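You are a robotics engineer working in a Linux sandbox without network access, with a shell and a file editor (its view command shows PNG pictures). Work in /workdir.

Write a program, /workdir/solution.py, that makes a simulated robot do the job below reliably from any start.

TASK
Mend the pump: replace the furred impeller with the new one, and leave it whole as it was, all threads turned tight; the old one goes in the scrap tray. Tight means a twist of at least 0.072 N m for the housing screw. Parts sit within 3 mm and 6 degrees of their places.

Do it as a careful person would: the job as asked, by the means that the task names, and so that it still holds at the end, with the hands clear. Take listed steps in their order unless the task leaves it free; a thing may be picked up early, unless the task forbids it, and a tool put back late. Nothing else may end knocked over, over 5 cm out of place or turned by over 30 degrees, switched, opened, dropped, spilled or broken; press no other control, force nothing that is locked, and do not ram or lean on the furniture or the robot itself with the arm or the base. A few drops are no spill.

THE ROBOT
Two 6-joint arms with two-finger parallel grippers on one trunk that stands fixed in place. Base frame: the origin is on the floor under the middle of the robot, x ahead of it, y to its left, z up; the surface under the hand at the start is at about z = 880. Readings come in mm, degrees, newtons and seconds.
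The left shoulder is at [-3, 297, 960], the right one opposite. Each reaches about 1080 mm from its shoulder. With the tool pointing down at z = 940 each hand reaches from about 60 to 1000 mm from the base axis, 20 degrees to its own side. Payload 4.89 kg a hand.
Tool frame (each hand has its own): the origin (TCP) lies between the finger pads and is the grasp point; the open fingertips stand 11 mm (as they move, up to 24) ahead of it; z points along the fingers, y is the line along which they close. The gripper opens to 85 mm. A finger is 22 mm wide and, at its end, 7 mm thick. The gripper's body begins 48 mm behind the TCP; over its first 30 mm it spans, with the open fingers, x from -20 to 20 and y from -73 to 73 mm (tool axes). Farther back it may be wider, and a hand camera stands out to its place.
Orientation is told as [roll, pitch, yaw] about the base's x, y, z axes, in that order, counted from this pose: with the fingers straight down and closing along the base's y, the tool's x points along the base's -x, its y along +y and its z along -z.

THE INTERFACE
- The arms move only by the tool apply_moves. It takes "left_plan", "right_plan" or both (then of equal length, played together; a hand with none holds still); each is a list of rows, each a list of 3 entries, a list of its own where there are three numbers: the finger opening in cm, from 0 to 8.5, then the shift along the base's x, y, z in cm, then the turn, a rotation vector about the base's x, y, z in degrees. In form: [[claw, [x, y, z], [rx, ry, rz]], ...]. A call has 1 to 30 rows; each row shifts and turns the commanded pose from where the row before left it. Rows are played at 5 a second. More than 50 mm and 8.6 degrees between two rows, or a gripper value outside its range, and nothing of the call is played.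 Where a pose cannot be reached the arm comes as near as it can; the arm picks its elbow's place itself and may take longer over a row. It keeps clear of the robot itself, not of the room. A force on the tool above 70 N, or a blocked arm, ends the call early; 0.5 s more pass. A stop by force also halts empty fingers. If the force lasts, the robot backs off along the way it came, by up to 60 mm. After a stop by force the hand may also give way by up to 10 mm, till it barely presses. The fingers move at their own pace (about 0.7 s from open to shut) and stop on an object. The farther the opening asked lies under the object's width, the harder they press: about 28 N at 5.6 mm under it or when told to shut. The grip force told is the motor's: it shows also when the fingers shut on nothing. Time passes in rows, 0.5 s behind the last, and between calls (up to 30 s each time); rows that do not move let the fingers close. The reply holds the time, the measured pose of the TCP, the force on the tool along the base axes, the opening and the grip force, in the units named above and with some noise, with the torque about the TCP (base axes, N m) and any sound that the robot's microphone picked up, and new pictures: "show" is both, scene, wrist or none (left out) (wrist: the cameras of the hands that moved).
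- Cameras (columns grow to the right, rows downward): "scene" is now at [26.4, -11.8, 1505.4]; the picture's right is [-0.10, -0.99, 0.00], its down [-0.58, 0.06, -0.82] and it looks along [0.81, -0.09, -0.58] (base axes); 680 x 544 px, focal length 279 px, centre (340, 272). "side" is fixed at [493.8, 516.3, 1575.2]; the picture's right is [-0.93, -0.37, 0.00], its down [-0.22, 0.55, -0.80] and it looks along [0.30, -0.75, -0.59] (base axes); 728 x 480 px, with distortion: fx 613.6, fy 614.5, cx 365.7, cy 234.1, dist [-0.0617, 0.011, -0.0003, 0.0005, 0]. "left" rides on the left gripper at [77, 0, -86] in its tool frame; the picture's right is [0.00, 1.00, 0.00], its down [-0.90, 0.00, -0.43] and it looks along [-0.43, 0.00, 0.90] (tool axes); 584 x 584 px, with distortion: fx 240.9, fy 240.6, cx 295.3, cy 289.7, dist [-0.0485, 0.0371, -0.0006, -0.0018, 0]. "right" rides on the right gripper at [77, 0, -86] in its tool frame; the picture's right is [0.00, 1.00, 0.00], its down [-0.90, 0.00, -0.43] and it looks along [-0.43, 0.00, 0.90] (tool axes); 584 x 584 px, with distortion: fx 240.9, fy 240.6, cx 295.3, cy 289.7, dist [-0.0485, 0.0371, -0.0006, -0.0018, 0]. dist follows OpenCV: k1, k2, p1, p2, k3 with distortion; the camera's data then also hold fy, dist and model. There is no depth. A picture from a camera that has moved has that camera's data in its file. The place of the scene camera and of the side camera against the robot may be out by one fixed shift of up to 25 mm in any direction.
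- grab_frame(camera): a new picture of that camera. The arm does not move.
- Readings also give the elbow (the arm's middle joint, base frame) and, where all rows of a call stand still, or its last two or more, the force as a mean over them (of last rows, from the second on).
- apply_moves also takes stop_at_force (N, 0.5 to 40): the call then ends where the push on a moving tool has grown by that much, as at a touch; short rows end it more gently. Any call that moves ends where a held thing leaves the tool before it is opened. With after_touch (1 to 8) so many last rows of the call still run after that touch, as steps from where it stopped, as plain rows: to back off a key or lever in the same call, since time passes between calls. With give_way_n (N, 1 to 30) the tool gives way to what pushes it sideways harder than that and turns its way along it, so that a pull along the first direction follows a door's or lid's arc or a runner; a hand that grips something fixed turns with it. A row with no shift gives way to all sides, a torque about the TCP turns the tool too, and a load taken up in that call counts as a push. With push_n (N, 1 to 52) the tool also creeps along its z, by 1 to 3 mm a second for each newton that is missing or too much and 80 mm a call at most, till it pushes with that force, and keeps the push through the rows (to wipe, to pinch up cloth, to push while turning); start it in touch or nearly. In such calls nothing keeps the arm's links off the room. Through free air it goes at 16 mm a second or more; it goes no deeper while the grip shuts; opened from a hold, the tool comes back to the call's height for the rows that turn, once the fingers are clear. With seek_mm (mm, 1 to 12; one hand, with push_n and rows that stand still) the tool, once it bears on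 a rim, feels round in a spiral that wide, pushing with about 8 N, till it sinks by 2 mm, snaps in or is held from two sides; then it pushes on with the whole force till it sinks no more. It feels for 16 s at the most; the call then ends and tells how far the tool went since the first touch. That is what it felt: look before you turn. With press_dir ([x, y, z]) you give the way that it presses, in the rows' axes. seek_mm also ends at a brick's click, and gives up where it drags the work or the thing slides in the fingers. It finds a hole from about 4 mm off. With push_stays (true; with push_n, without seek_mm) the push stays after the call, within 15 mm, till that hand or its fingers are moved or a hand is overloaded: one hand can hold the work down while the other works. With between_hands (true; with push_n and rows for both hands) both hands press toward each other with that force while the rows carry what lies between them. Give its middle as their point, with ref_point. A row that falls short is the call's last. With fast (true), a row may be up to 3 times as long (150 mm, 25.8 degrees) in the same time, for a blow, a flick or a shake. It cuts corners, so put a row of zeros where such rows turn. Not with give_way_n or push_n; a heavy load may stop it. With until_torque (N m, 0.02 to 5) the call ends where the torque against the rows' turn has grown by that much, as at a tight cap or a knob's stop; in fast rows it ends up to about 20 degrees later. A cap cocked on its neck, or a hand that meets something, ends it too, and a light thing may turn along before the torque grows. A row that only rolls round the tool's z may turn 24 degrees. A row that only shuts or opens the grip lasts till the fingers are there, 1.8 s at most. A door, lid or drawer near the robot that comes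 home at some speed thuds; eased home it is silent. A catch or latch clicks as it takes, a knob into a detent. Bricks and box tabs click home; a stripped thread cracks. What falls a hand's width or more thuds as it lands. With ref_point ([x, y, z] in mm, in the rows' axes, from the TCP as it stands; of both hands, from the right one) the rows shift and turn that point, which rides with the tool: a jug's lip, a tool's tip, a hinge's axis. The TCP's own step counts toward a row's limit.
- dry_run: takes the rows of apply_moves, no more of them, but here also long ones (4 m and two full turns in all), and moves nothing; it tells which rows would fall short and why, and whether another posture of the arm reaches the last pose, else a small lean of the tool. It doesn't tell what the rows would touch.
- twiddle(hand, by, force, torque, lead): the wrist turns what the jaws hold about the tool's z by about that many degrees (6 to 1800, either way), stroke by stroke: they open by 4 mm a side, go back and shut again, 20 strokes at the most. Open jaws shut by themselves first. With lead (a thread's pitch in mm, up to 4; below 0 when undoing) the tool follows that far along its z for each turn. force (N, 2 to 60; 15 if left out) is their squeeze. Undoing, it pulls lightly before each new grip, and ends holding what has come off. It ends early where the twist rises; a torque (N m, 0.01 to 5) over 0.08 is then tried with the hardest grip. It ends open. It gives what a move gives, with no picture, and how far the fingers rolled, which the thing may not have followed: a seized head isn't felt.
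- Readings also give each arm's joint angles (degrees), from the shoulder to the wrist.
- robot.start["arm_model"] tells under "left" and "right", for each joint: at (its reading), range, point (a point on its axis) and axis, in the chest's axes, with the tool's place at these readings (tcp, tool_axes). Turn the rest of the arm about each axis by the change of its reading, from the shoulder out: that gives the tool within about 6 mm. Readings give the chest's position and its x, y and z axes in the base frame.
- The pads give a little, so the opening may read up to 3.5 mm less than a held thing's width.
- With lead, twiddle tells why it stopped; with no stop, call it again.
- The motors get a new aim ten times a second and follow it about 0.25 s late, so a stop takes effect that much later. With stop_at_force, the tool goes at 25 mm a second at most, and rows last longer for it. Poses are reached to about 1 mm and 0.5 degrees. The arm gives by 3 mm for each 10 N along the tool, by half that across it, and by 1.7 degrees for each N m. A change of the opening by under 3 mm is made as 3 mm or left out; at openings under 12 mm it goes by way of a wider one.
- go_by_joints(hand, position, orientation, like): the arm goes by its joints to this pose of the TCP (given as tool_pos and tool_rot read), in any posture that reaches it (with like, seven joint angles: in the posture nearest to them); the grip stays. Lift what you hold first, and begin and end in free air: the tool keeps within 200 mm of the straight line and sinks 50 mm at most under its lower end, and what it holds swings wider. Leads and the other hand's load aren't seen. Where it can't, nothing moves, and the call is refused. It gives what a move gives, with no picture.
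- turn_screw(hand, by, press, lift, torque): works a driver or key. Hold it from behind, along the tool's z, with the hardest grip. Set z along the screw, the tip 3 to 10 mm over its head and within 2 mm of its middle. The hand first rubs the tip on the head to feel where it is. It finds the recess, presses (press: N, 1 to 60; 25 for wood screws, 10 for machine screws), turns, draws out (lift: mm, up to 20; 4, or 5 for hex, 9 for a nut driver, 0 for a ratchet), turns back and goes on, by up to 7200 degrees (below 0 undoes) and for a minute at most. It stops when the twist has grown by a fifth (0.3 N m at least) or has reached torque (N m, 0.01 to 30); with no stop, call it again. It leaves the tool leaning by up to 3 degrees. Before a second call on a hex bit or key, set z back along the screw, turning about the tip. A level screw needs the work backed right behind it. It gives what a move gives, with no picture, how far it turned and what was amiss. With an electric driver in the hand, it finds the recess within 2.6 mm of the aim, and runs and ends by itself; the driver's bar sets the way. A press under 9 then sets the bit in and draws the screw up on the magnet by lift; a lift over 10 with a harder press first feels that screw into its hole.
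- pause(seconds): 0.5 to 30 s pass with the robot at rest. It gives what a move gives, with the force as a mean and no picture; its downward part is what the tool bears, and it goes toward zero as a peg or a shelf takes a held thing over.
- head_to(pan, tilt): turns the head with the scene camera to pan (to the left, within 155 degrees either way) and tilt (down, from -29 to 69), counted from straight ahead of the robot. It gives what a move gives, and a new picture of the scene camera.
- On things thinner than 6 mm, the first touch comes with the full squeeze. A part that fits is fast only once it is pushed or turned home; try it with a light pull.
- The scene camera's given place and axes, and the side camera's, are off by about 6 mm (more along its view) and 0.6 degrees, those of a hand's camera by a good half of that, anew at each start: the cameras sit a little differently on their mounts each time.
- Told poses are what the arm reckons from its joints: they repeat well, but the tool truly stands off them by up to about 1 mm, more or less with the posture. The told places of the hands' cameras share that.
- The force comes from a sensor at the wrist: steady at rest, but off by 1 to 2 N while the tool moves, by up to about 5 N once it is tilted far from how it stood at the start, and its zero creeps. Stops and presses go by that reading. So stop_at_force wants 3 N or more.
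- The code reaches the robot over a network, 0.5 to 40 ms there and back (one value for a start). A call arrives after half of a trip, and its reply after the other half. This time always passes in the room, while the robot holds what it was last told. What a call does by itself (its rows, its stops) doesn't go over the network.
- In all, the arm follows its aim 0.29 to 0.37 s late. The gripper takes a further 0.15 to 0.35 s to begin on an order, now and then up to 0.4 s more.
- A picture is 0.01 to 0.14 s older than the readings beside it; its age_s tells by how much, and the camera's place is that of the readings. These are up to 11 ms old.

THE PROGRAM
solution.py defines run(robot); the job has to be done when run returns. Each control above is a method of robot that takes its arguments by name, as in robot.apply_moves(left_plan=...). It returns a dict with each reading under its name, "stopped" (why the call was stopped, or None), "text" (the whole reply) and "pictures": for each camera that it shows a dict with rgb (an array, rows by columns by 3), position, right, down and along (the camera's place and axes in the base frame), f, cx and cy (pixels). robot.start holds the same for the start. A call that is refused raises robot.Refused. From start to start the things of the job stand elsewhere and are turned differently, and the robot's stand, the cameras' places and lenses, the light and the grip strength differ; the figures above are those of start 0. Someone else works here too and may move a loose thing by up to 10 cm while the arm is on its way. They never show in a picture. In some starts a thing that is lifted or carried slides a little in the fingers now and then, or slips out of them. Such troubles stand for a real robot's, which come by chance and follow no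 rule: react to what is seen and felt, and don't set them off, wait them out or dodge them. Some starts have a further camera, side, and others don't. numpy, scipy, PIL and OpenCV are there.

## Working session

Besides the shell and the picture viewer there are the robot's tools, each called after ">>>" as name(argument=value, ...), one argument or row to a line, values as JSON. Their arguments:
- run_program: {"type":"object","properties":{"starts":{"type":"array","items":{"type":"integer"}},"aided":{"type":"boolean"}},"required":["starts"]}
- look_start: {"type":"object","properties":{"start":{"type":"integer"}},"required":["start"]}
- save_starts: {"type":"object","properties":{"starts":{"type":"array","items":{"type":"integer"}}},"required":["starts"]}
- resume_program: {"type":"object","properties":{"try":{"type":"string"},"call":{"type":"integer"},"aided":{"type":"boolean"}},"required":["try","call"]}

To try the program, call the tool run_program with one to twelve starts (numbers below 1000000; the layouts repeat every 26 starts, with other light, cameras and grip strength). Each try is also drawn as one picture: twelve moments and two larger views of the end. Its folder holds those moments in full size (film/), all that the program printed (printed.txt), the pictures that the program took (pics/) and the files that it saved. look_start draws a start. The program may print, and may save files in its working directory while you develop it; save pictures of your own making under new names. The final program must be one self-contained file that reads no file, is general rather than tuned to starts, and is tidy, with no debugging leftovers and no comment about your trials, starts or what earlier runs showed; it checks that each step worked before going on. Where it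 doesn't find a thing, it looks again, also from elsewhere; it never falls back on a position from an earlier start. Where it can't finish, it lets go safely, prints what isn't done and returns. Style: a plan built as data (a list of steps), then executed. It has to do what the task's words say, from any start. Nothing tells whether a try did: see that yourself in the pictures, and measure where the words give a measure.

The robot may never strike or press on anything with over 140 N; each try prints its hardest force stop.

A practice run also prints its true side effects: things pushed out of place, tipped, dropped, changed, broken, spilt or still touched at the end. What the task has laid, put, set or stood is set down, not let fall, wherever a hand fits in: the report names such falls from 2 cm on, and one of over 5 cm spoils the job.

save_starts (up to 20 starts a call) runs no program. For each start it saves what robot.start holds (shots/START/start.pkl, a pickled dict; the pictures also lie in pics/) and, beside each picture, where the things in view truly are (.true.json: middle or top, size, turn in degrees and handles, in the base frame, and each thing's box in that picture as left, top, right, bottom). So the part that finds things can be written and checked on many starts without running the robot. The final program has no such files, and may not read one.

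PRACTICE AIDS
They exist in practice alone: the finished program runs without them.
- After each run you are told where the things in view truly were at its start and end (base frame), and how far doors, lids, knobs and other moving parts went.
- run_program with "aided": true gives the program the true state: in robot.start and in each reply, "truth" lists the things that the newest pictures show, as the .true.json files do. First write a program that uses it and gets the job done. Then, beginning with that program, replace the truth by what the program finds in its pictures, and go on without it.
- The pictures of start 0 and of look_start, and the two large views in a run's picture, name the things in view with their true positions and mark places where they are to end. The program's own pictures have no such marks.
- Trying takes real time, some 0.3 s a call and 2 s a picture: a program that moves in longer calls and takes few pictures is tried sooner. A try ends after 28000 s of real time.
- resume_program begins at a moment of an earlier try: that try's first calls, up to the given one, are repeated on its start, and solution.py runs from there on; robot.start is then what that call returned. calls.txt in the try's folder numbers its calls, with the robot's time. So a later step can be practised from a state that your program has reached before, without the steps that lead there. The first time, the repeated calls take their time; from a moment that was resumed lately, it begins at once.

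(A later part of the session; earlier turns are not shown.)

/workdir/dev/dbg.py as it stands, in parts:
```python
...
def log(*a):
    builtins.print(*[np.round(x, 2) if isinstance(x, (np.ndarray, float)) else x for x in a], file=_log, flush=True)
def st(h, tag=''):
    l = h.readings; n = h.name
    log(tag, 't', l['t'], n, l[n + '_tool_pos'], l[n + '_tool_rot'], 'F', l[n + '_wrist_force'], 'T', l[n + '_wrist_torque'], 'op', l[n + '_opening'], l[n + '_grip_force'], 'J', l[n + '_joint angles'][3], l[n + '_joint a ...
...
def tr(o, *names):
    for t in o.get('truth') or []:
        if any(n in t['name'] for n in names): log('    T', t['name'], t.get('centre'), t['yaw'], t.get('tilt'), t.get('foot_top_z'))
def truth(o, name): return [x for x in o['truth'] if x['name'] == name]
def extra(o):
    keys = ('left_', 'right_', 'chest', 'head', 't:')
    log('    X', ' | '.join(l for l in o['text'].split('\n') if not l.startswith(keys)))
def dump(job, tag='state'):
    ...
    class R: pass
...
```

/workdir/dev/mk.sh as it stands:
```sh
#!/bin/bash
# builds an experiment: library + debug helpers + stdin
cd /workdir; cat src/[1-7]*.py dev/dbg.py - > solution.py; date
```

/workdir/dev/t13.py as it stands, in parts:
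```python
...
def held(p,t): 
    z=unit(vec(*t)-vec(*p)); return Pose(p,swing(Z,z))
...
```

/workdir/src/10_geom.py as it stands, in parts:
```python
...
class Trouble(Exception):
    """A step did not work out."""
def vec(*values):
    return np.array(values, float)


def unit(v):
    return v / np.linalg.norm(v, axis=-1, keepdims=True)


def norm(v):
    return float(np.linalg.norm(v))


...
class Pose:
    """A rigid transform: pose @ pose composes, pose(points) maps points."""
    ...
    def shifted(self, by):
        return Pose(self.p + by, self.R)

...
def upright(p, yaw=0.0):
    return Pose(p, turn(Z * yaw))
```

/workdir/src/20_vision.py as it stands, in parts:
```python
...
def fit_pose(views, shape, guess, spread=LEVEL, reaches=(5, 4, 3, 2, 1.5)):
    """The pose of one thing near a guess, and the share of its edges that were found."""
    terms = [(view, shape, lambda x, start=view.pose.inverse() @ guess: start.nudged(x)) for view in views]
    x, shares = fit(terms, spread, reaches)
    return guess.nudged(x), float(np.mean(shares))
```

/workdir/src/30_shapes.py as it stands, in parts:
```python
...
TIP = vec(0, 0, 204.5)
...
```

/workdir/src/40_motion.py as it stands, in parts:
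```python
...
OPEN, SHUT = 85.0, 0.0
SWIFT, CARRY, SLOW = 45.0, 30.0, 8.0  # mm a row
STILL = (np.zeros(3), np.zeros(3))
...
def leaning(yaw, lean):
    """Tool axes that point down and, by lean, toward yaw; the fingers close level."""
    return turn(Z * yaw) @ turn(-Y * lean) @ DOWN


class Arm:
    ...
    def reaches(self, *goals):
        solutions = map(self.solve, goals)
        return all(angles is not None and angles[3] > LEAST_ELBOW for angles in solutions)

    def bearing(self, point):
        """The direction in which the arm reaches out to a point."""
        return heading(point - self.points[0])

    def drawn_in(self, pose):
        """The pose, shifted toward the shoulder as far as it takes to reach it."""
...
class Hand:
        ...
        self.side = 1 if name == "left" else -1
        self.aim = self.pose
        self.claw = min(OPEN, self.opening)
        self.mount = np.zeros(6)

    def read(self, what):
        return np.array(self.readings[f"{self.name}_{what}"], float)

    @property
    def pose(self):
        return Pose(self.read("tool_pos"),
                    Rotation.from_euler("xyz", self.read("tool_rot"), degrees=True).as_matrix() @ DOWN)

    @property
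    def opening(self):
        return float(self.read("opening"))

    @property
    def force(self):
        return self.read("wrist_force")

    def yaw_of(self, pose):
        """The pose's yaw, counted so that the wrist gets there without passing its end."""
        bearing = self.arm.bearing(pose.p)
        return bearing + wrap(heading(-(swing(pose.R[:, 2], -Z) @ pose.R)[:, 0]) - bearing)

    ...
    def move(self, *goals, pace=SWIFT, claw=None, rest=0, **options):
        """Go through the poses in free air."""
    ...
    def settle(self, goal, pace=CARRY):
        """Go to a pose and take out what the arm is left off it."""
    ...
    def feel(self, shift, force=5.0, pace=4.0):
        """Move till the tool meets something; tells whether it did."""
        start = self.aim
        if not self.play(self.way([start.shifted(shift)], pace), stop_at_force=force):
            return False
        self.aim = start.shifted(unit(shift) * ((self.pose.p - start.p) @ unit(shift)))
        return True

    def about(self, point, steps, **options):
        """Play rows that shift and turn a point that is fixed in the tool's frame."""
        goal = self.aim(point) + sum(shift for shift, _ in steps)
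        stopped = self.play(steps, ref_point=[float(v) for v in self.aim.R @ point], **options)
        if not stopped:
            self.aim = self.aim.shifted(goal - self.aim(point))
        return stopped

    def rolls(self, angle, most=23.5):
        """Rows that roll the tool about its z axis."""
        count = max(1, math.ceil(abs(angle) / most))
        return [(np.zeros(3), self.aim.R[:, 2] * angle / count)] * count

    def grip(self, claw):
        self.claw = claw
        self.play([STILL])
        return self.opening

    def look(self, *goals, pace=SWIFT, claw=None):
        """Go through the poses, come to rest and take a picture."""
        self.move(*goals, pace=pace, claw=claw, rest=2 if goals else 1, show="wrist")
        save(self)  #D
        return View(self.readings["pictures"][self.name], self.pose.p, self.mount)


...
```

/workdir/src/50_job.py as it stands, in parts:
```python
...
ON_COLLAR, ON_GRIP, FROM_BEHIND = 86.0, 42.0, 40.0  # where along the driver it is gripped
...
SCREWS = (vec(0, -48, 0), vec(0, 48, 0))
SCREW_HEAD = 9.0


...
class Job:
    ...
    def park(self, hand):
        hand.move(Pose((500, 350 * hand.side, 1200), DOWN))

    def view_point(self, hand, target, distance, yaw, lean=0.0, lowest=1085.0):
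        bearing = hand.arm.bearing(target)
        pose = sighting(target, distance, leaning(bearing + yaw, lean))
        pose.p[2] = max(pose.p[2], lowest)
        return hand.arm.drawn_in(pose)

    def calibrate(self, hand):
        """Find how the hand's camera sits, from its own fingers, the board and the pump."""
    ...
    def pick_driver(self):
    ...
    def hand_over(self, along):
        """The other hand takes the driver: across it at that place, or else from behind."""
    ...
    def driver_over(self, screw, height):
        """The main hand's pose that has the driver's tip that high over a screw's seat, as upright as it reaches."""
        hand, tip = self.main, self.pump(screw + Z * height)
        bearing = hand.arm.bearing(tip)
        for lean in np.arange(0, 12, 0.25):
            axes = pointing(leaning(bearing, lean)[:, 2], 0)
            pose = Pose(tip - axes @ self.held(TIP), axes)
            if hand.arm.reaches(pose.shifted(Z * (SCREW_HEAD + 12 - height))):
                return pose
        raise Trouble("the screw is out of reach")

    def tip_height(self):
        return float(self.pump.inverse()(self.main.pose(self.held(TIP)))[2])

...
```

```bash
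cd /workdir; R=runs/$(ls runs | tail -1); grep -v "^    X $" $R/log.txt | sed 's/left joints allow a turn about.*\]//' | grep -v "^    X $" | cut -c1-200
```

```text
  pic 1 left
pump [-0.02 -0.26  0.  ] 0.09 0.87
aimed t 719.5 left [745.7, 31.5, 1140.4] [0.0, -0.2, 0.3] F [0.0, 0.8, -1.4] T [-0.15, 0.01, 0.01] op 29.3 21.3 J 25.3 20.1 
   miss [ 0.11 -0.24  0.52]
back t 721.8 tip [ 0.14 -1.53 19.63] cmd [ 0.11 -0.24 19.52] F [ 0.4  1.  -2. ] Tz -0.02 op 29.3 J7 139.8   
hover t 723.0 tip [ 0.05 -0.53 16.93] cmd [-0.03  1.29 16.69] F [ 0.1  0.7 -1.7] Tz -0.02 op 29.3 J7 139.6   
down t 724.7 tip [-0.55  0.57 10.43] cmd [-0.08  1.83  8.36] F [0.  0.8 3.1] Tz -0.02 op 29.3 J7 139.6   
TURNED t 728.0 tip [-0.06 -0.39 10.13] cmd [-0.08  1.83  8.36] F [-0.1  0.   2.5] Tz -0.01 op 29.3 J7 -140.3   
    T housing screw [745.0, 128.0, 962.0] 123.0 0 [954.0, 970.0]
    T housing screw [745.0, 32.0, 961.0] 122.0 0 [953.0, 969.0]
back t 732.1 tip [-0.15 -0.22 16.93] cmd [-0.08  1.83 16.96] F [ 1.   0.6 -1.5] Tz -0.01 op 29.3 J7 140.0   
hover t 733.3 tip [-0.25  0.48 15.53] cmd [ 0.07  2.05 15.66] F [ 0.5  1.3 -1.3] Tz -0.02 op 29.3 J7 139.9   
down t 735.0 tip [-0.3  -0.07 10.03] cmd [0.31 1.57 7.56] F [0.7 0.8 3.6] Tz -0.02 op 29.3 J7 140.0   
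TURNED t 738.2 tip [ 0.45 -0.2   9.34] cmd [0.31 1.57 7.56] F [-0.5  0.8  2. ] Tz -0.0 op 29.3 J7 -139.8   
    T housing screw [745.0, 128.0, 962.0] 123.0 0 [954.0, 970.0]
    T housing screw [745.0, 32.0, 961.0] -149.0 0 [953.0, 969.0]
back t 742.3 tip [ 0.15 -0.12 16.23] cmd [ 0.31  1.57 16.16] F [ 0.5  1.  -1.6] Tz -0.01 op 29.3 J7 139.8   
hover t 743.6 tip [ 0.04 -0.02 14.93] cmd [ 0.17  1.69 14.77] F [ 0.7  0.7 -1.7] Tz -0.01 op 29.3 J7 139.7   
down t 745.2 tip [ 0.34 -0.33  9.34] cmd [0.12 1.71 6.47] F [0.  0.7 3.3] Tz -0.02 op 29.3 J7 139.7   
TURNED t 748.5 tip [0.6  0.12 8.73] cmd [0.12 1.71 6.47] F [-0.2  0.3  3.5] Tz -0.02 op 29.3 J7 -140.4   
    T housing screw [745.0, 128.0, 962.0] 123.0 0 [954.0, 970.0]
    T housing screw [745.0, 32.0, 960.0] -59.0 0 [952.0, 968.0]
back t 752.5 tip [ 0.07 -0.12 14.93] cmd [ 0.12  1.71 15.07] F [ 0.7  1.  -1.6] Tz -0.02 op 29.3 J7 140.4   
hover t 753.8 tip [ 0.07 -0.12 14.93] cmd [ 0.05  1.83 14.37] F [ 0.2  0.6 -1.5] Tz -0.02 op 29.3 J7 140.3   
down t 755.4 tip [ 0.45 -0.32  8.74] cmd [-0.02  1.95  5.48] F [0.4 0.5 3.9] Tz -0.0 op 29.3 J7 140.3   
TURNED t 758.7 tip [0.75 0.03 8.13] cmd [-0.02  1.95  5.48] F [0.3 0.4 3.4] Tz -0.02 op 29.3 J7 -139.7   
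    T housing screw [745.0, 128.0, 962.0] 123.0 0 [954.0, 970.0]
    T housing screw [745.0, 32.0, 959.0] 32.0 0 [951.0, 967.0]
back t 762.8 tip [ 0.16  0.18 14.03] cmd [-0.02  1.95 14.08] F [ 0.2  1.  -2. ] Tz -0.01 op 29.3 J7 139.9   
hover t 764.0 tip [ 0.17  0.18 13.73] cmd [-0.18  1.78 13.68] F [ 0.1  0.4 -1.7] Tz -0.01 op 29.3 J7 140.4   
down t 765.6 tip [ 0.56 -0.23  8.03] cmd [-0.36  1.6   5.39] F [0.6 1.  3.5] Tz -0.02 op 29.3 J7 140.5   
TURNED t 768.9 tip [0.35 0.27 7.54] cmd [-0.36  1.6   5.39] F [0.1 1.  1.4] Tz -0.01 op 29.3 J7 -139.8   
    T housing screw [745.0, 128.0, 962.0] 123.0 0 [954.0, 970.0]
    T housing screw [745.0, 32.0, 959.0] 124.0 0 [951.0, 967.0]
back t 773.0 tip [-0.55 -0.62 14.33] cmd [-0.36  1.6  13.99] F [ 0.1  0.8 -1.5] Tz -0.03 op 29.3 J7 139.8   
hover t 774.2 tip [-0.54 -0.42 13.03] cmd [ 0.2   2.22 12.69] F [ 0.3  0.8 -1.3] Tz -0.03 op 29.3 J7 140.3   
down t 775.9 tip [0.3  0.04 7.34] cmd [0.74 2.64 4.5 ] F [-0.5 -0.3  4.7] Tz -0.02 op 29.3 J7 140.1   
  step t 777.1 tip [ 0.23 -0.12  7.43] cmd [0.74 2.64 4.5 ] F [ 0.  -0.1  2.3] Tz -0.03 op 29.3 J7 130.2   
  step t 778.4 tip [ 0.06 -0.05  7.44] cmd [0.74 2.64 4.5 ] F [-0.3  0.2  2.6] Tz -0.04 op 29.3 J7 120.1   
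  step t 779.6 tip [ 0.38 -0.13  7.35] cmd [0.74 2.64 4.5 ] F [0.4 0.1 3.2] Tz -0.03 op 29.3 J7 110.1   
  step t 780.9 tip [ 0.25 -0.    7.24] cmd [0.74 2.64 4.5 ] F [0.1 0.  3.1] Tz -0.02 op 29.3 J7 100.4   
  step t 782.1 tip [ 0.22 -0.06  7.24] cmd [0.74 2.64 4.5 ] F [0.4 0.3 3.1] Tz -0.03 op 29.3 J7 89.8   
  step t 783.3 tip [ 0.13 -0.01  7.23] cmd [0.74 2.64 4.5 ] F [-0.4  0.1  3.1] Tz -0.02 op 29.3 J7 80.3   
  step t 784.6 tip [-0.01  0.31  7.03] cmd [0.74 2.64 4.5 ] F [ 0.4 -0.4  3.4] Tz -0.02 op 29.3 J7 70.3   
  step t 785.8 tip [0.39 0.06 7.03] cmd [0.74 2.64 4.5 ] F [ 0.2 -0.1  3.6] Tz -0.02 op 29.3 J7 60.0   
  step t 787.1 tip [ 0.21 -0.1   7.03] cmd [0.74 2.64 4.5 ] F [ 0.4 -0.1  3.2] Tz -0.02 op 29.3 J7 50.0   
  step t 788.3 tip [0.37 0.47 7.02] cmd [0.74 2.64 4.5 ] F [ 0.1 -0.4  2.7] Tz -0.03 op 29.3 J7 40.0   
  step t 789.6 tip [0.42 0.55 7.02] cmd [0.74 2.64 4.5 ] F [0.  0.1 3.2] Tz -0.04 op 29.3 J7 30.2   
  step t 790.8 tip [0.26 0.49 7.13] cmd [0.74 2.64 4.5 ] F [0.2 0.1 4.1] Tz -0.03 op 29.3 J7 19.8   
  step t 792.1 tip [0.19 0.34 6.93] cmd [0.74 2.64 4.5 ] F [ 0.  -0.7  3.8] Tz -0.02 op 29.3 J7 10.3   
  step t 793.3 tip [0.11 0.56 6.82] cmd [0.74 2.64 4.5 ] F [-0.2 -0.4  3.6] Tz -0.03 op 29.3 J7 -0.1   
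  step t 794.6 tip [0.12 0.37 6.92] cmd [0.74 2.64 4.5 ] F [-0.1  0.1  3.5] Tz -0.02 op 29.3 J7 -9.7   
  step t 795.8 tip [0.37 0.78 7.13] cmd [0.74 2.64 4.5 ] F [ 0.  -0.1  3.3] Tz -0.03 op 29.3 J7 -19.7   
  step t 797.1 tip [0.27 0.47 7.12] cmd [0.74 2.64 4.5 ] F [-0.4 -0.6  3.4] Tz -0.03 op 29.3 J7 -29.8   
  step t 798.3 tip [0.18 0.67 6.93] cmd [0.74 2.64 4.5 ] F [-0.4 -0.1  3.8] Tz -0.02 op 29.3 J7 -39.8   
  step t 799.6 tip [0.42 0.69 6.92] cmd [0.74 2.64 4.5 ] F [-0.6 -0.5  3.5] Tz -0.02 op 29.3 J7 -49.9   
  step t 800.8 tip [0.24 0.68 6.93] cmd [0.74 2.64 4.5 ] F [-0.9 -0.5  4.6] Tz -0.03 op 29.3 J7 -59.7   
  step t 802.1 tip [0.57 0.74 6.93] cmd [0.74 2.64 4.5 ] F [-1.   0.6  4. ] Tz -0.04 op 29.3 J7 -69.7   
  step t 803.3 tip [0.79 0.78 6.63] cmd [0.74 2.64 4.5 ] F [-0.1  0.3  3.9] Tz -0.03 op 29.3 J7 -79.7   
  step t 804.6 tip [0.86 1.16 6.73] cmd [0.74 2.64 4.5 ] F [-1.3  0.1  4.1] Tz -0.03 op 29.3 J7 -89.7   
  step t 805.8 tip [0.88 0.98 6.74] cmd [0.74 2.64 4.5 ] F [-0.3  0.   3.4] Tz -0.02 op 29.3 J7 -99.7   
  step t 807.1 tip [1.01 0.84 6.74] cmd [0.74 2.64 4.5 ] F [0.1 0.6 4.1] Tz -0.04 op 29.3 J7 -109.8   
  step t 808.3 tip [1.09 0.89 6.63] cmd [0.74 2.64 4.5 ] F [-0.8  1.1  3.8] Tz -0.03 op 29.3 J7 -119.6   
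  step t 809.6 tip [1.21 1.07 6.64] cmd [0.74 2.64 4.5 ] F [-0.2 -0.1  3.7] Tz -0.03 op 29.3 J7 -130.2   
  step t 810.8 tip [1.35 0.76 6.64] cmd [0.74 2.64 4.5 ] F [-0.4  0.2  4.6] Tz -0.03 op 29.3 J7 -139.9   
    T housing screw [745.0, 128.0, 962.0] 123.0 0 [954.0, 970.0]
    T housing screw [745.0, 32.0, 958.0] -148.0 0 [950.0, 966.0]
back t 814.9 tip [ 1.01  1.32 13.23] cmd [ 0.74  2.64 13.1 ] F [-0.1  1.  -2. ] Tz -0.02 op 29.3 J7 139.7   
hover t 816.1 tip [ 0.1  -0.18 12.53] cmd [-0.27  1.32 12.01] F [ 0.1  0.9 -1.2] Tz -0.03 op 29.3 J7 139.8   
down t 817.8 tip [ 0.54 -0.64  6.64] cmd [-0.38  1.5   3.43] F [0.5 1.  4.6] Tz -0.03 op 29.3 J7 139.8   
  step t 819.0 tip [ 0.31 -0.7   6.65] cmd [-0.38  1.5   3.43] F [0.3 0.8 5.8] Tz -0.03 op 29.3 J7 130.2   
  step t 820.3 tip [ 0.28 -0.59  6.64] cmd [-0.38  1.5   3.43] F [0.8 0.2 4.4] Tz -0.03 op 29.3 J7 119.8   
  step t 821.5 tip [ 0.28 -0.64  6.64] cmd [-0.38  1.5   3.43] F [-0.4  0.   4.1] Tz -0.04 op 29.3 J7 109.8   
  step t 822.8 tip [-0.12 -0.58  6.54] cmd [-0.38  1.5   3.43] F [-0.1  0.3  4.6] Tz -0.04 op 29.3 J7 100.0   
  step t 824.0 tip [-0.36 -0.39  6.53] cmd [-0.38  1.5   3.43] F [-0.4  0.6  5.4] Tz -0.03 op 29.3 J7 90.0   
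  step t 825.3 tip [-0.47 -0.22  6.43] cmd [-0.38  1.5   3.43] F [-0.3  0.2  4.3] Tz -0.03 op 29.3 J7 80.0   
  step t 826.5 tip [-0.59 -0.07  6.43] cmd [-0.38  1.5   3.43] F [ 0.2 -0.1  4.2] Tz -0.03 op 29.3 J7 70.0   
  step t 827.8 tip [-0.45  0.12  6.62] cmd [-0.38  1.5   3.43] F [-0.3  0.9  4.7] Tz -0.03 op 29.3 J7 60.3   
  step t 829.0 tip [-0.59  0.19  6.62] cmd [-0.38  1.5   3.43] F [-0.7  0.8  4.9] Tz -0.02 op 29.3 J7 49.9   
  step t 830.3 tip [-0.57  0.57  6.33] cmd [-0.38  1.5   3.43] F [-0.5  0.9  5.2] Tz -0.0 op 29.3 J7 40.0   
  step t 831.5 tip [-0.66  0.6   6.32] cmd [-0.38  1.5   3.43] F [-0.4  1.   5. ] Tz -0.03 op 29.3 J7 30.1   
  step t 832.8 tip [-0.66  0.96  6.33] cmd [-0.38  1.5   3.43] F [-0.3  0.9  4.8] Tz -0.04 op 29.3 J7 20.2   
  step t 834.0 tip [-0.69  1.23  6.32] cmd [-0.38  1.5   3.43] F [-0.2  0.8  2.7] Tz -0.04 op 29.3 J7 10.0   
  step t 835.3 tip [-0.63  0.82  6.32] cmd [-0.38  1.5   3.43] F [-0.2  1.   3. ] Tz -0.04 op 29.3 J7 0.3   
  step t 836.5 tip [-0.6   1.06  6.23] cmd [-0.38  1.5   3.43] F [-0.3  1.3  2.9] Tz -0.03 op 29.3 J7 -9.9   
  step t 837.8 tip [-0.52  1.22  6.23] cmd [-0.38  1.5   3.43] F [-0.5  1.6  3.4] Tz -0.04 op 29.3 J7 -19.7   
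  step t 839.0 tip [-0.25  1.17  6.23] cmd [-0.38  1.5   3.43] F [0.  0.9 2.6] Tz -0.02 op 29.3 J7 -29.8   
  step t 840.2 tip [-0.33  1.38  6.23] cmd [-0.38  1.5   3.43] F [0.  0.8 3.5] Tz -0.03 op 29.3 J7 -39.7   
  step t 841.5 tip [-0.11  1.16  6.13] cmd [-0.38  1.5   3.43] F [0.  1.5 3.4] Tz -0.04 op 29.3 J7 -49.9   
  step t 842.8 tip [0.11 1.26 6.13] cmd [-0.38  1.5   3.43] F [-0.4  1.2  3. ] Tz -0.04 op 29.3 J7 -59.7   
  step t 844.0 tip [0.13 1.34 6.03] cmd [-0.38  1.5   3.43] F [-0.2  1.1  4. ] Tz -0.03 op 29.3 J7 -69.8   
  step t 845.2 tip [0.63 1.24 6.23] cmd [-0.38  1.5   3.43] F [0.2 1.1 3.6] Tz -0.03 op 29.3 J7 -79.9   
  step t 846.5 tip [0.48 1.03 6.14] cmd [-0.38  1.5   3.43] F [-0.1  0.9  3.4] Tz -0.02 op 29.3 J7 -89.6   
  step t 847.8 tip [0.66 1.17 6.05] cmd [-0.38  1.5   3.43] F [0.4 1.1 3.9] Tz -0.03 op 29.3 J7 -99.8   
  step t 849.0 tip [0.75 0.93 6.04] cmd [-0.38  1.5   3.43] F [0.7 1.  3.5] Tz -0.03 op 29.3 J7 -109.6   
  step t 850.2 tip [0.94 0.68 6.05] cmd [-0.38  1.5   3.43] F [0.9 1.  4.4] Tz -0.01 op 29.3 J7 -119.8   
  step t 851.5 tip [0.56 0.69 6.15] cmd [-0.38  1.5   3.43] F [0.6 1.  4.4] Tz -0.03 op 29.3 J7 -129.7   
  step t 852.8 tip [0.98 0.3  6.03] cmd [-0.38  1.5   3.43] F [-0.3  1.2  3.6] Tz -0.03 op 29.3 J7 -139.8   
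    T housing screw [745.0, 128.0, 962.0] 123.0 0 [954.0, 970.0]
    T housing screw [745.0, 32.0, 958.0] -58.0 0 [950.0, 966.0]
back t 856.8 tip [-0.4   0.41 12.13] cmd [-0.38  1.5  12.03] F [ 0.1  0.6 -1.6] Tz -0.02 op 29.3 J7 139.8   
hover t 858.1 tip [-0.4   0.31 12.03] cmd [ 0.02  1.08 11.43] F [ 0.   0.6 -1.4] Tz -0.02 op 29.3 J7 139.7   
down t 859.7 tip [ 0.49 -0.49  6.03] cmd [0.42 0.77 2.74] F [-0.4  1.2  4.1] Tz -0.03 op 29.3 J7 139.8   
  step t 861.0 tip [ 0.58 -0.43  5.93] cmd [0.42 0.77 2.74] F [-0.6  0.8  5. ] Tz -0.02 op 29.3 J7 129.8   
  step t 862.2 tip [ 0.17 -0.33  5.93] cmd [0.42 0.77 2.74] F [-0.4  0.9  5. ] Tz -0.03 op 29.3 J7 119.6   
  step t 863.5 tip [ 0.1  -0.46  5.94] cmd [0.42 0.77 2.74] F [-0.1  1.4  4.6] Tz -0.03 op 29.3 J7 109.7   
  step t 864.7 tip [-0.26 -0.59  5.93] cmd [0.42 0.77 2.74] F [-0.4  1.2  5.2] Tz -0.03 op 29.3 J7 99.8   
  step t 866.0 tip [-0.37 -0.42  5.93] cmd [0.42 0.77 2.74] F [-0.5  1.   5.3] Tz -0.04 op 29.3 J7 89.8   
  step t 867.2 tip [-0.29 -0.3   5.93] cmd [0.42 0.77 2.74] F [-0.6  1.3  4.8] Tz -0.03 op 29.3 J7 79.9   
  step t 868.5 tip [-0.25 -0.15  5.92] cmd [0.42 0.77 2.74] F [-0.7  0.8  5.3] Tz -0.03 op 29.3 J7 70.0   
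  step t 869.7 tip [-0.34  0.07  5.82] cmd [0.42 0.77 2.74] F [-0.1  1.4  5.2] Tz -0.02 op 29.3 J7 59.9   
  step t 871.0 tip [-0.54 -0.07  5.82] cmd [0.42 0.77 2.74] F [-0.2  1.   5.1] Tz -0.02 op 29.3 J7 50.2   
  step t 872.2 tip [-0.51  0.14  5.83] cmd [0.42 0.77 2.74] F [-1.2  1.   5.3] Tz -0.04 op 29.3 J7 39.8   
  step t 873.4 tip [-0.51  0.12  5.62] cmd [0.42 0.77 2.74] F [-0.3  1.1  3.5] Tz -0.03 op 29.3 J7 29.8   
  step t 874.7 tip [-0.62  0.57  5.83] cmd [0.42 0.77 2.74] F [-0.9  0.9  4.1] Tz -0.04 op 29.3 J7 19.9   
  step t 875.9 tip [0.15 0.78 5.83] cmd [0.42 0.77 2.74] F [-0.8  0.9  3.1] Tz -0.04 op 29.3 J7 10.0   
  step t 877.2 tip [0.07 0.62 5.82] cmd [0.42 0.77 2.74] F [-0.4  1.5  3.1] Tz -0.03 op 29.3 J7 -0.1   
  step t 878.4 tip [0.55 0.72 5.83] cmd [0.42 0.77 2.74] F [-0.7  1.6  3.5] Tz -0.03 op 29.3 J7 -10.1   
  step t 879.7 tip [0.61 0.73 5.73] cmd [0.42 0.77 2.74] F [-0.4  0.8  3.8] Tz -0.04 op 29.3 J7 -20.1   
  step t 880.9 tip [0.44 0.22 5.53] cmd [0.42 0.77 2.74] F [0.  1.1 3. ] Tz -0.04 op 29.3 J7 -29.8   
  step t 882.2 tip [0.43 0.33 5.53] cmd [0.42 0.77 2.74] F [-0.4  1.1  4.2] Tz -0.04 op 29.3 J7 -39.9   
  step t 883.4 tip [0.13 0.3  5.63] cmd [0.42 0.77 2.74] F [-0.1  0.8  3.9] Tz -0.04 op 29.3 J7 -49.7   
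  step t 884.7 tip [0.21 0.45 5.43] cmd [0.42 0.77 2.74] F [-0.5  0.8  3.3] Tz -0.03 op 29.3 J7 -60.0   
  step t 885.9 tip [0.27 0.5  5.53] cmd [0.42 0.77 2.74] F [-0.8  1.3  3.7] Tz -0.04 op 29.3 J7 -69.8   
  step t 887.2 tip [0.27 0.56 5.53] cmd [0.42 0.77 2.74] F [-1.4  0.6  4.3] Tz -0.03 op 29.3 J7 -79.8   
  step t 888.4 tip [0.28 0.47 5.53] cmd [0.42 0.77 2.74] F [-0.5  0.9  3.5] Tz -0.04 op 29.3 J7 -89.9   
  step t 889.7 tip [0.2  0.24 5.63] cmd [0.42 0.77 2.74] F [-1.4  0.5  4. ] Tz -0.03 op 29.3 J7 -99.8   
  step t 890.9 tip [0.12 0.24 5.43] cmd [0.42 0.77 2.74] F [-0.8  0.9  4.3] Tz -0.03 op 29.3 J7 -109.9   
  step t 892.2 tip [0.05 0.4  5.43] cmd [0.42 0.77 2.74] F [-1.   1.3  3.9] Tz -0.04 op 29.3 J7 -120.2   
  step t 893.4 tip [0.33 0.07 5.53] cmd [0.42 0.77 2.74] F [-1.1  1.2  4.4] Tz -0.04 op 29.3 J7 -130.1   
  step t 894.7 tip [0.45 0.27 5.44] cmd [0.42 0.77 2.74] F [-0.1  1.1  4.5] Tz -0.04 op 29.3 J7 -139.9   
    T housing screw [745.0, 128.0, 962.0] 123.0 0 [954.0, 970.0]
    T housing screw [745.0, 32.0, 957.0] 32.0 0 [949.0, 965.0]
back t 898.8 tip [ 0.54  0.06 11.73] cmd [ 0.42  0.77 11.34] F [-0.4  0.9 -1.5] Tz -0.03 op 29.3 J7 139.4   
hover t 900.0 tip [-0.46  0.06 10.63] cmd [-0.12  0.71 10.55] F [ 0.   0.7 -1.8] Tz -0.03 op 29.3 J7 139.4   
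down t 901.6 tip [0.24 0.06 5.23] cmd [0.34 0.64 2.65] F [-0.9  1.5  3.8] Tz -0.04 op 29.3 J7 139.4   
  step t 902.9 tip [ 0.29 -0.13  5.23] cmd [0.34 0.64 2.65] F [-0.1  0.8  3.2] Tz -0.05 op 29.3 J7 129.8   
  step t 904.1 tip [ 0.28 -0.12  5.23] cmd [0.34 0.64 2.65] F [-0.3  0.7  3.3] Tz -0.05 op 29.3 J7 119.7   
  step t 905.4 tip [ 0.16 -0.07  5.24] cmd [0.34 0.64 2.65] F [-0.3  1.1  3.3] Tz -0.1 op 29.3 J7 109.9   
  step t 906.6 tip [ 0.16 -0.1   5.23] cmd [0.34 0.64 2.65] F [-0.6  1.4  3.3] Tz -0.14 op 29.3 J7 99.9   
  step t 907.9 tip [-0.17  0.05  5.23] cmd [0.34 0.64 2.65] F [-0.7  1.   3.7] Tz -0.21 op 29.3 J7 89.8   
  step t 909.1 tip [-0.03 -0.25  5.23] cmd [0.34 0.64 2.65] F [-0.3  1.3  3.6] Tz -0.27 op 29.3 J7 80.1   
  step t 910.4 tip [0.27 0.03 5.22] cmd [0.34 0.64 2.65] F [-0.2  1.5  3.2] Tz -0.42 op 29.3 J7 70.5   
  step t 911.6 tip [ 0.13 -0.02  5.23] cmd [0.34 0.64 2.65] F [-0.1  1.2  2.8] Tz -0.44 op 29.3 J7 60.7   
  step t 912.9 tip [0.27 0.14 5.13] cmd [0.34 0.64 2.65] F [0.3 0.9 3.5] Tz -0.51 op 28.8 J7 50.4   
    T housing screw [745.0, 128.0, 962.0] 123.0 0 [954.0, 970.0]
    T housing screw [745.0, 32.0, 957.0] -44.0 0 [949.0, 965.0]
```

```bash
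cd /workdir; python3 - <<'E'
p='src/50_job.py'; s=open(p).read()
a=s.index("    def tip_height")
s=s[:a]+'''    def tip(self):
        return self.main.pose(self.held(TIP))

    def way_to_screw(self, screw):
        """Poses that lead the driver past the housing's bowl to a screw."""
        over, side = self.driver_over(screw, OVER_SCREW), self.pump.R @ unit(screw)
        return [self.main.arm.drawn_in(over.shifted(shift))
                for shift in (vec(-110, 0, 85) + 25 * side, vec(-45, 0, 30) + 20 * side, 8 * side)] + [over]

    def aim_at(self, screw):
        """Set the driver's tip over a screw, by the housing as the hand's own camera sees it."""
        hand = self.main
        view = hand.look(*self.way_to_screw(screw), pace=20)
        pump, share = fit_pose([view], housing_shape, self.pump, vec(2, 2, 0, 0, 0, 1), (5, 4, 3, 2, 1.5))
        log('pump', pump.p - self.pump.p, pump.yaw, share)  #D
        if share < 0.5:
            raise Trouble("the housing is not where it was")
        self.pump = pump

    def leave(self, screw):
        hand, tip = self.main, self.held(TIP)
        hand.about(tip, [(Z * 5, np.zeros(3))] * 2 + [STILL] + hand.rolls(hand.yaw_of(hand.aim)) + [STILL])
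        hand.aim = hand.pose
        hand.move(*self.way_to_screw(screw)[::-1], pace=20)

    def wind_back(self, screw, way, height):
        """Lift the tip to that height, roll to where a stroke begins and centre the tip."""
        hand, tip = self.main, self.held(TIP)
        goal = self.pump(screw + Z * height)
        lift = Z * (goal - self.tip())[2] + Z * (hand.pose.p - hand.aim.p)[2]
        hand.about(tip, [(lift / 2, np.zeros(3))] * 2 + [STILL]
                   + hand.rolls(hand.side * hand.wrist - way * STROKE / 2) + [STILL] * 2)
        for _ in range(3):
            if norm((goal - self.tip())[:2]) < 0.6:
                break
            hand.about(tip, [(goal - self.tip(), np.zeros(3))] + [STILL] * 2)

    def strokes(self, screw, way):
        """Turn a screw in (way 1) or out (-1), stroke by stroke; yields the tip's height after each."""
        hand, tip = self.main, self.held(TIP)
        self.wind_back(screw, way, OVER_SCREW)
        if not hand.feel(-Z * (OVER_SCREW + 4), 3.5, pace=2.0):
            raise Trouble("the driver's tip has not met the screw")
        height = (self.tip() - self.pump.p)[2] - 1.5
        log('contact', height + 1.5)  #D
        while True:
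            down = Z * (self.pump.p[2] + height - PRESS - self.tip()[2])
            hand.about(tip, [(down / 2, np.zeros(3))] * 2 + [STILL])
            log('    down', self.tip() - self.pump(screw), hand.force)  #D
            if way < 0:
                stopped = hand.about(tip, hand.rolls(-STROKE) + [STILL])
            else:
                stopped = hand.about(tip, hand.rolls(STROKE, 12) + [STILL], until_torque=0.07)
            height = (self.tip() - self.pump.p)[2]
            log('  stroke', self.readings['t'], self.tip() - self.pump(screw), hand.force, hand.twist, hand.opening, stopped or '')  #D
            yield height, stopped
            self.wind_back(screw, way, height + 6.3)

    def undo(self, screw):
        self.aim_at(screw)
        last, idle, risen = None, 0, 0.0
        for height, _ in self.strokes(screw, -1):
            if last is not None:
                moved = 0.25 < height - last < 1.2
                risen += height - last if moved else 0
                idle = 0 if moved else idle + 1
                if idle >= 3:
                    break
            last = height
        log('risen', risen)  #D
        self.leave(screw)
        tr(self.robot.grab_frame(camera='scene'), 'housing screw')  #D
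'''
s=s.replace("SCREW_HEAD = 9.0\n","SCREW_HEAD, OVER_SCREW = 9.0, 21.0\nSTROKE, PRESS = 280.0, 3.3\n")
s=s.replace("if hand.arm.reaches(pose.shifted(Z * (SCREW_HEAD + 12 - height))):","if hand.arm.reaches(pose):")
open(p,'w').write(s)
p='src/40_motion.py'; s=open(p).read()
s=s.replace('''    def yaw_of(''','''    @property
    def twist(self):
        """The torque against a roll about the tool's z axis."""
        return float(-self.read("wrist_torque") @ self.pose.R[:, 2])

    @property
    def wrist(self):
        return float(self.read("joint angles")[6])

    def yaw_of(''')
open(p,'w').write(s)
E
dev/mk.sh <<'E'
def run(robot):
    job = Job(robot)
    H = np.array(truth(robot.start, 'pump housing')[0]['centre']) + [9, 0, 0]
    job.board = upright((H[0], H[1], 890))
    job.main, job.helper = (job.right, job.left) if H[1] < 0 else (job.left, job.right)
    job.calibrate(job.helper); job.calibrate(job.main)
    if job.main is job.left: job.park(job.left)
    job.pick_driver()
    if job.main is job.right: job.hand_over(ON_COLLAR)
    job.hand_over(None)
    dump(job, 'held')
    job.undo(SCREWS[1])
    job.undo(SCREWS[0])
    job.hand_over(ON_COLLAR)
    job.park(job.helper)
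    dump(job, 'free')
    h = job.main
    def scene(): tr(robot.grab_frame(camera='scene'), 'housing', 'motor', 'strainer', 'furred')
    b = h.arm.bearing(job.pump.p)
    axes = leaning(0, 10)
    grasp = Pose(job.pump(Z * 64) - axes[:, 2] * 23, axes)
    v = h.look(h.arm.drawn_in(grasp.shifted(vec(-60, 0, 110))), h.arm.drawn_in(grasp.shifted(-axes[:, 2] * 50)), claw=55)
    pump, share = fit_pose([v], housing_shape, job.pump, vec(2, 2, 0, 0, 0, 1)); log('pump', pump.p - job.pump.p, share)
    job.pump = pump
    grasp = Pose(job.pump(Z * 64) - axes[:, 2] * 23, axes)
    h.settle(grasp.shifted(-axes[:, 2] * 30)); h.settle(grasp, SLOW); st(h, 'at')
    h.grip(SHUT); st(h, 'grip'); h.look()
    for k in range(4):
        h.move(h.aim.shifted(Z * 3), rest=2); st(h, 'lift'); extra(h.readings)
    scene()
    h.move(h.aim.shifted(Z * 50), pace=4, rest=2); st(h, 'lift'); h.look(); scene()
    side = h.side
    place = vec(max(615, job.pump.p[0] - 170), job.pump.p[1] + 30, 880)
    over = h.aim.shifted((place - job.pump.p) * vec(1, 1, 0))
    h.move(over, pace=15); h.move(over.shifted(-Z * 115), pace=15, rest=2); st(h, 'low')
    h.feel(-Z * 35, 5, 2); st(h, 'down'); scene()
    h.grip(55); h.move(h.aim.shifted(-axes[:, 2] * 40), pace=SLOW); h.look(); h.move(h.aim.shifted(Z * 110)); scene()
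    dump(job, 'open')
    for dist, yaw, lean in ((220, 0, 0), (170, 0, 15), (170, -60, 10), (170, 60, 10)):
        h.look(job.view_point(h, job.pump(Z * 25), dist, yaw, lean, 1060), claw=OPEN)
E
```

```text
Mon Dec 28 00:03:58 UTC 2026
```

>>> run_program(
  starts=[22,4,9,1],
  aided=true,
)

```text
start 22: the program ran to its end; ended at 375 s after 167 calls; force stops 0; side effects: drainpump driver is still touched; picture: runs/015_start22/film.png
truly, at the start (base frame, mm): new impeller middle [725.0, -50.0, 903.0], turned -90.0 degrees; strainer middle [745.0, 80.0, 981.0], turned -90.0 degrees; pump housing middle [736.0, 80.0, 998.0], turned -90.0 degrees; housing screw middle [745.0, 128.0, 957.0], turned -90.0 degrees; housing screw middle [745.0, 32.0, 957.0], turned -90.0 degrees; furred impeller middle [745.0, 80.0, 969.0], turned -90.0 degrees; drainpump scrap top [755.0, 270.0, 894.0], turned -90.0 degrees; scrap tray middle [755.0, 270.0, 904.0], turned -90.0 degrees; pump motor middle [745.0, 80.0, 934.0], turned -90.0 degrees
truly, at the end (base frame, mm): new impeller middle [725.0, -50.0, 903.0], turned -90.0 degrees; strainer middle [745.0, 80.0, 981.0], turned -90.0 degrees; pump housing middle [606.0, 109.0, 922.0], turned -90.0 degrees; housing screw middle [615.0, 157.0, 888.0], turned -43.0 degrees; housing screw middle [615.0, 61.0, 888.0], turned -139.0 degrees; furred impeller middle [745.0, 80.0, 969.0], turned -90.0 degrees; drainpump scrap top [755.0, 270.0, 894.0], turned -90.0 degrees; cross screwdriver middle [483.0, -350.0, 1198.0], turned -180.0 degrees; pump motor middle [745.0, 80.0, 934.0], turned -90.0 degrees; drain pump job board middle [755.0, 80.0, 893.0], turned -90.0 degrees; scrap tray middle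 [755.0, 270.0, 904.0], turned -90.0 degrees; drain pump leaflet middle [1012.0, 150.0, 1013.0], turned -91.0 degrees; washed stamp middle [900.0, -260.0, 915.0], turned -90.0 degrees; ticket printer power switch middle [1054.0, -200.0, 944.0], turned to -0.0 degrees (shut 0.0, open 24.0); ticket printer print key middle [1095.0, -198.0, 992.0], slid to -0.0 (shut 0.0, open 3.0)
truly, parts that move: ticket printer power switch turns from 0 (shut) to 24 (open) degrees: -0 at the start, -0 to -0 on the way, -0 at the end; ticket printer lid turns from 0 (shut) to 95 (open) degrees: -0 at the start, -0 to -0 on the way, -0 at the end; ticket printer print key slides from 0 (shut) to 3 (open) mm: -0 at the start, -0 to -0 on the way, -0 at the end; tickets drawer slides from 0 (shut) to 390 (open) mm: 0 at the start, 0 to 0 on the way, 0 at the end

start 4: the program crashed; ended at 342 s after 154 calls; force stops 0; side effects: drainpump motor was pushed out of place; drainpump housing is still touched; drainpump driver is still touched; picture: runs/015_start4/film.png
truly, at the start (base frame, mm): new impeller middle [776.0, -239.0, 903.0], turned 108.0 degrees; pump housing middle [836.0, -120.0, 998.0], turned -90.0 degrees; housing screw middle [845.0, -72.0, 957.0], turned -90.0 degrees; housing screw middle [845.0, -168.0, 957.0], turned -90.0 degrees; drainpump scrap top [855.0, 70.0, 894.0], turned -90.0 degrees
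truly, at the end (base frame, mm): new impeller middle [776.0, -239.0, 903.0], turned 108.0 degrees; pump housing middle [666.0, -89.0, 988.0], turned -90.0 degrees; housing screw middle [675.0, -41.0, 952.0], turned -80.0 degrees; housing screw middle [675.0, -137.0, 949.0], turned 21.0 degrees; drainpump scrap top [855.0, 70.0, 894.0], turned -90.0 degrees; cross screwdriver middle [483.0, 346.0, 1194.0], turned -177.0 degrees; pump motor middle [675.0, -89.0, 924.0], turned -90.0 degrees; drain pump job board middle [855.0, -120.0, 893.0], turned -90.0 degrees; scrap tray middle [855.0, 70.0, 904.0], turned -90.0 degrees; drain pump leaflet middle [1099.0, -25.0, 1013.0], turned -94.0 degrees
truly, parts that move: ticket printer power switch turns from 0 (shut) to 24 (open) degrees: -0 at the start, -0 to -0 on the way, -0 at the end; ticket printer print key slides from 0 (shut) to 3 (open) mm: -0 at the start, -0 to -0 on the way, -0 at the end; ticket printer lid turns from 0 (shut) to 95 (open) degrees: -0 at the start, -0 to -0 on the way, -0 at the end
Traceback (most recent call last):
  File "solution.py", line 883, in run
    h.move(over, pace=15); h.move(over.shifted(-Z * 115), pace=15, rest=2); st(h, 'low')
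                           ~~~~~~^^^^^^^^^^^^^^^^^^^^^^^^^^^^^^^^^^^^^^^^^
  File "solution.py", line 524, in move
    raise Trouble(f"the {self.name} hand fell short of its goal")
<run_path>.Trouble: the right hand fell short of its goal

start 9: the program ran to its end; ended at 412 s after 184 calls; force stops 0; side effects: drainpump driver is still touched; picture: runs/015_start9/film.png
truly, at the start (base frame, mm): new impeller middle [775.0, -150.0, 903.0], turned -90.0 degrees; strainer middle [795.0, -20.0, 981.0], turned -90.0 degrees; pump housing middle [786.0, -20.0, 998.0], turned -90.0 degrees; housing screw middle [795.0, 28.0, 957.0], turned -90.0 degrees; housing screw middle [795.0, -68.0, 957.0], turned -90.0 degrees; drainpump scrap top [841.0, 103.0, 894.0], turned -180.0 degrees; cross screwdriver middle [855.0, -195.0, 905.0], turned -90.0 degrees; pump motor middle [795.0, -20.0, 934.0], turned -90.0 degrees; scrap tray middle [841.0, 103.0, 904.0], turned -180.0 degrees
truly, at the end (base frame, mm): new impeller middle [775.0, -150.0, 903.0], turned -90.0 degrees; strainer middle [795.0, -20.0, 981.0], turned -90.0 degrees; pump housing middle [616.0, 9.0, 922.0], turned -90.0 degrees; housing screw middle [624.0, 57.0, 888.0], turned 109.0 degrees; housing screw middle [624.0, -39.0, 888.0], turned -167.0 degrees; furred impeller middle [795.0, -20.0, 969.0], turned -90.0 degrees; drainpump scrap top [841.0, 103.0, 894.0], turned -180.0 degrees; cross screwdriver middle [483.0, 347.0, 1192.0], turned -177.0 degrees; pump motor middle [795.0, -20.0, 934.0], turned -90.0 degrees; drain pump job board middle [805.0, -20.0, 893.0], turned -90.0 degrees; scrap tray middle [841.0, 103.0, 904.0], turned -180.0 degrees; drain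 pump leaflet middle [1060.0, 94.0, 1013.0], turned -94.0 degrees; washed stamp middle [950.0, -360.0, 915.0], turned -90.0 degrees; ticket printer power switch middle [1104.0, -300.0, 944.0], turned to -0.0 degrees (shut 0.0, open 24.0)
truly, parts that move: ticket printer power switch turns from 0 (shut) to 24 (open) degrees: -0 at the start, -0 to -0 on the way, -0 at the end; ticket printer print key slides from 0 (shut) to 3 (open) mm: -0 at the start, -0 to -0 on the way, -0 at the end; ticket printer lid turns from 0 (shut) to 95 (open) degrees: -0 at the start, -0 to -0 on the way, -0 at the end; tickets drawer slides from 0 (shut) to 390 (open) mm: 0 at the start, 0 to 0 on the way, 0 at the end

start 1: the program ran to its end; ended at 363 s after 162 calls; force stops 0; side effects: drainpump driver is still touched; picture: runs/015_start1/film.png
truly, at the start (base frame, mm): new impeller middle [710.0, -114.0, 901.0], turned -84.0 degrees; strainer middle [795.0, 30.0, 981.0], turned -90.0 degrees; pump housing middle [786.0, 30.0, 998.0], turned -90.0 degrees; housing screw middle [795.0, 78.0, 957.0], turned -90.0 degrees; housing screw middle [795.0, -18.0, 957.0], turned -90.0 degrees; drainpump scrap top [805.0, 220.0, 894.0], turned -90.0 degrees; scrap tray middle [805.0, 220.0, 904.0], turned -90.0 degrees; pump motor middle [795.0, 30.0, 934.0], turned -90.0 degrees
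truly, at the end (base frame, mm): new impeller middle [710.0, -114.0, 901.0], turned -84.0 degrees; strainer middle [795.0, 30.0, 981.0], turned -90.0 degrees; pump housing middle [616.0, 59.0, 922.0], turned -90.0 degrees; housing screw middle [625.0, 107.0, 888.0], turned -45.0 degrees; housing screw middle [625.0, 12.0, 888.0], turned -51.0 degrees; furred impeller middle [795.0, 30.0, 969.0], turned -90.0 degrees; drainpump scrap top [805.0, 220.0, 894.0], turned -90.0 degrees; cross screwdriver middle [483.0, -350.0, 1197.0], turned -180.0 degrees; pump motor middle [795.0, 30.0, 934.0], turned -90.0 degrees; drain pump job board middle [805.0, 30.0, 893.0], turned -90.0 degrees; scrap tray middle [805.0, 220.0, 904.0], turned -90.0 degrees; drain pump leaflet middle [1055.0, 117.0, 1013.0], turned -89.0 degrees; washed stamp middle [950.0, -310.0, 915.0], turned -90.0 degrees; ticket printer power switch middle [1104.0, -250.0, 944.0], turned to -0.0 degrees (shut 0.0, open 24.0); ticket printer print key middle [1145.0, -248.0, 992.0], slid to -0.0 (shut 0.0, open 3.0)
truly, parts that move: ticket printer power switch turns from 0 (shut) to 24 (open) degrees: -0 at the start, -0 to -0 on the way, -0 at the end; ticket printer print key slides from 0 (shut) to 3 (open) mm: -0 at the start, -0 to -0 on the way, -0 at the end; ticket printer lid turns from 0 (shut) to 95 (open) degrees: -0 at the start, -0 to -0 on the way, -0 at the end; tickets drawer slides from 0 (shut) to 390 (open) mm: 0 at the start, 0 to 0 on the way, 0 at the end
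```

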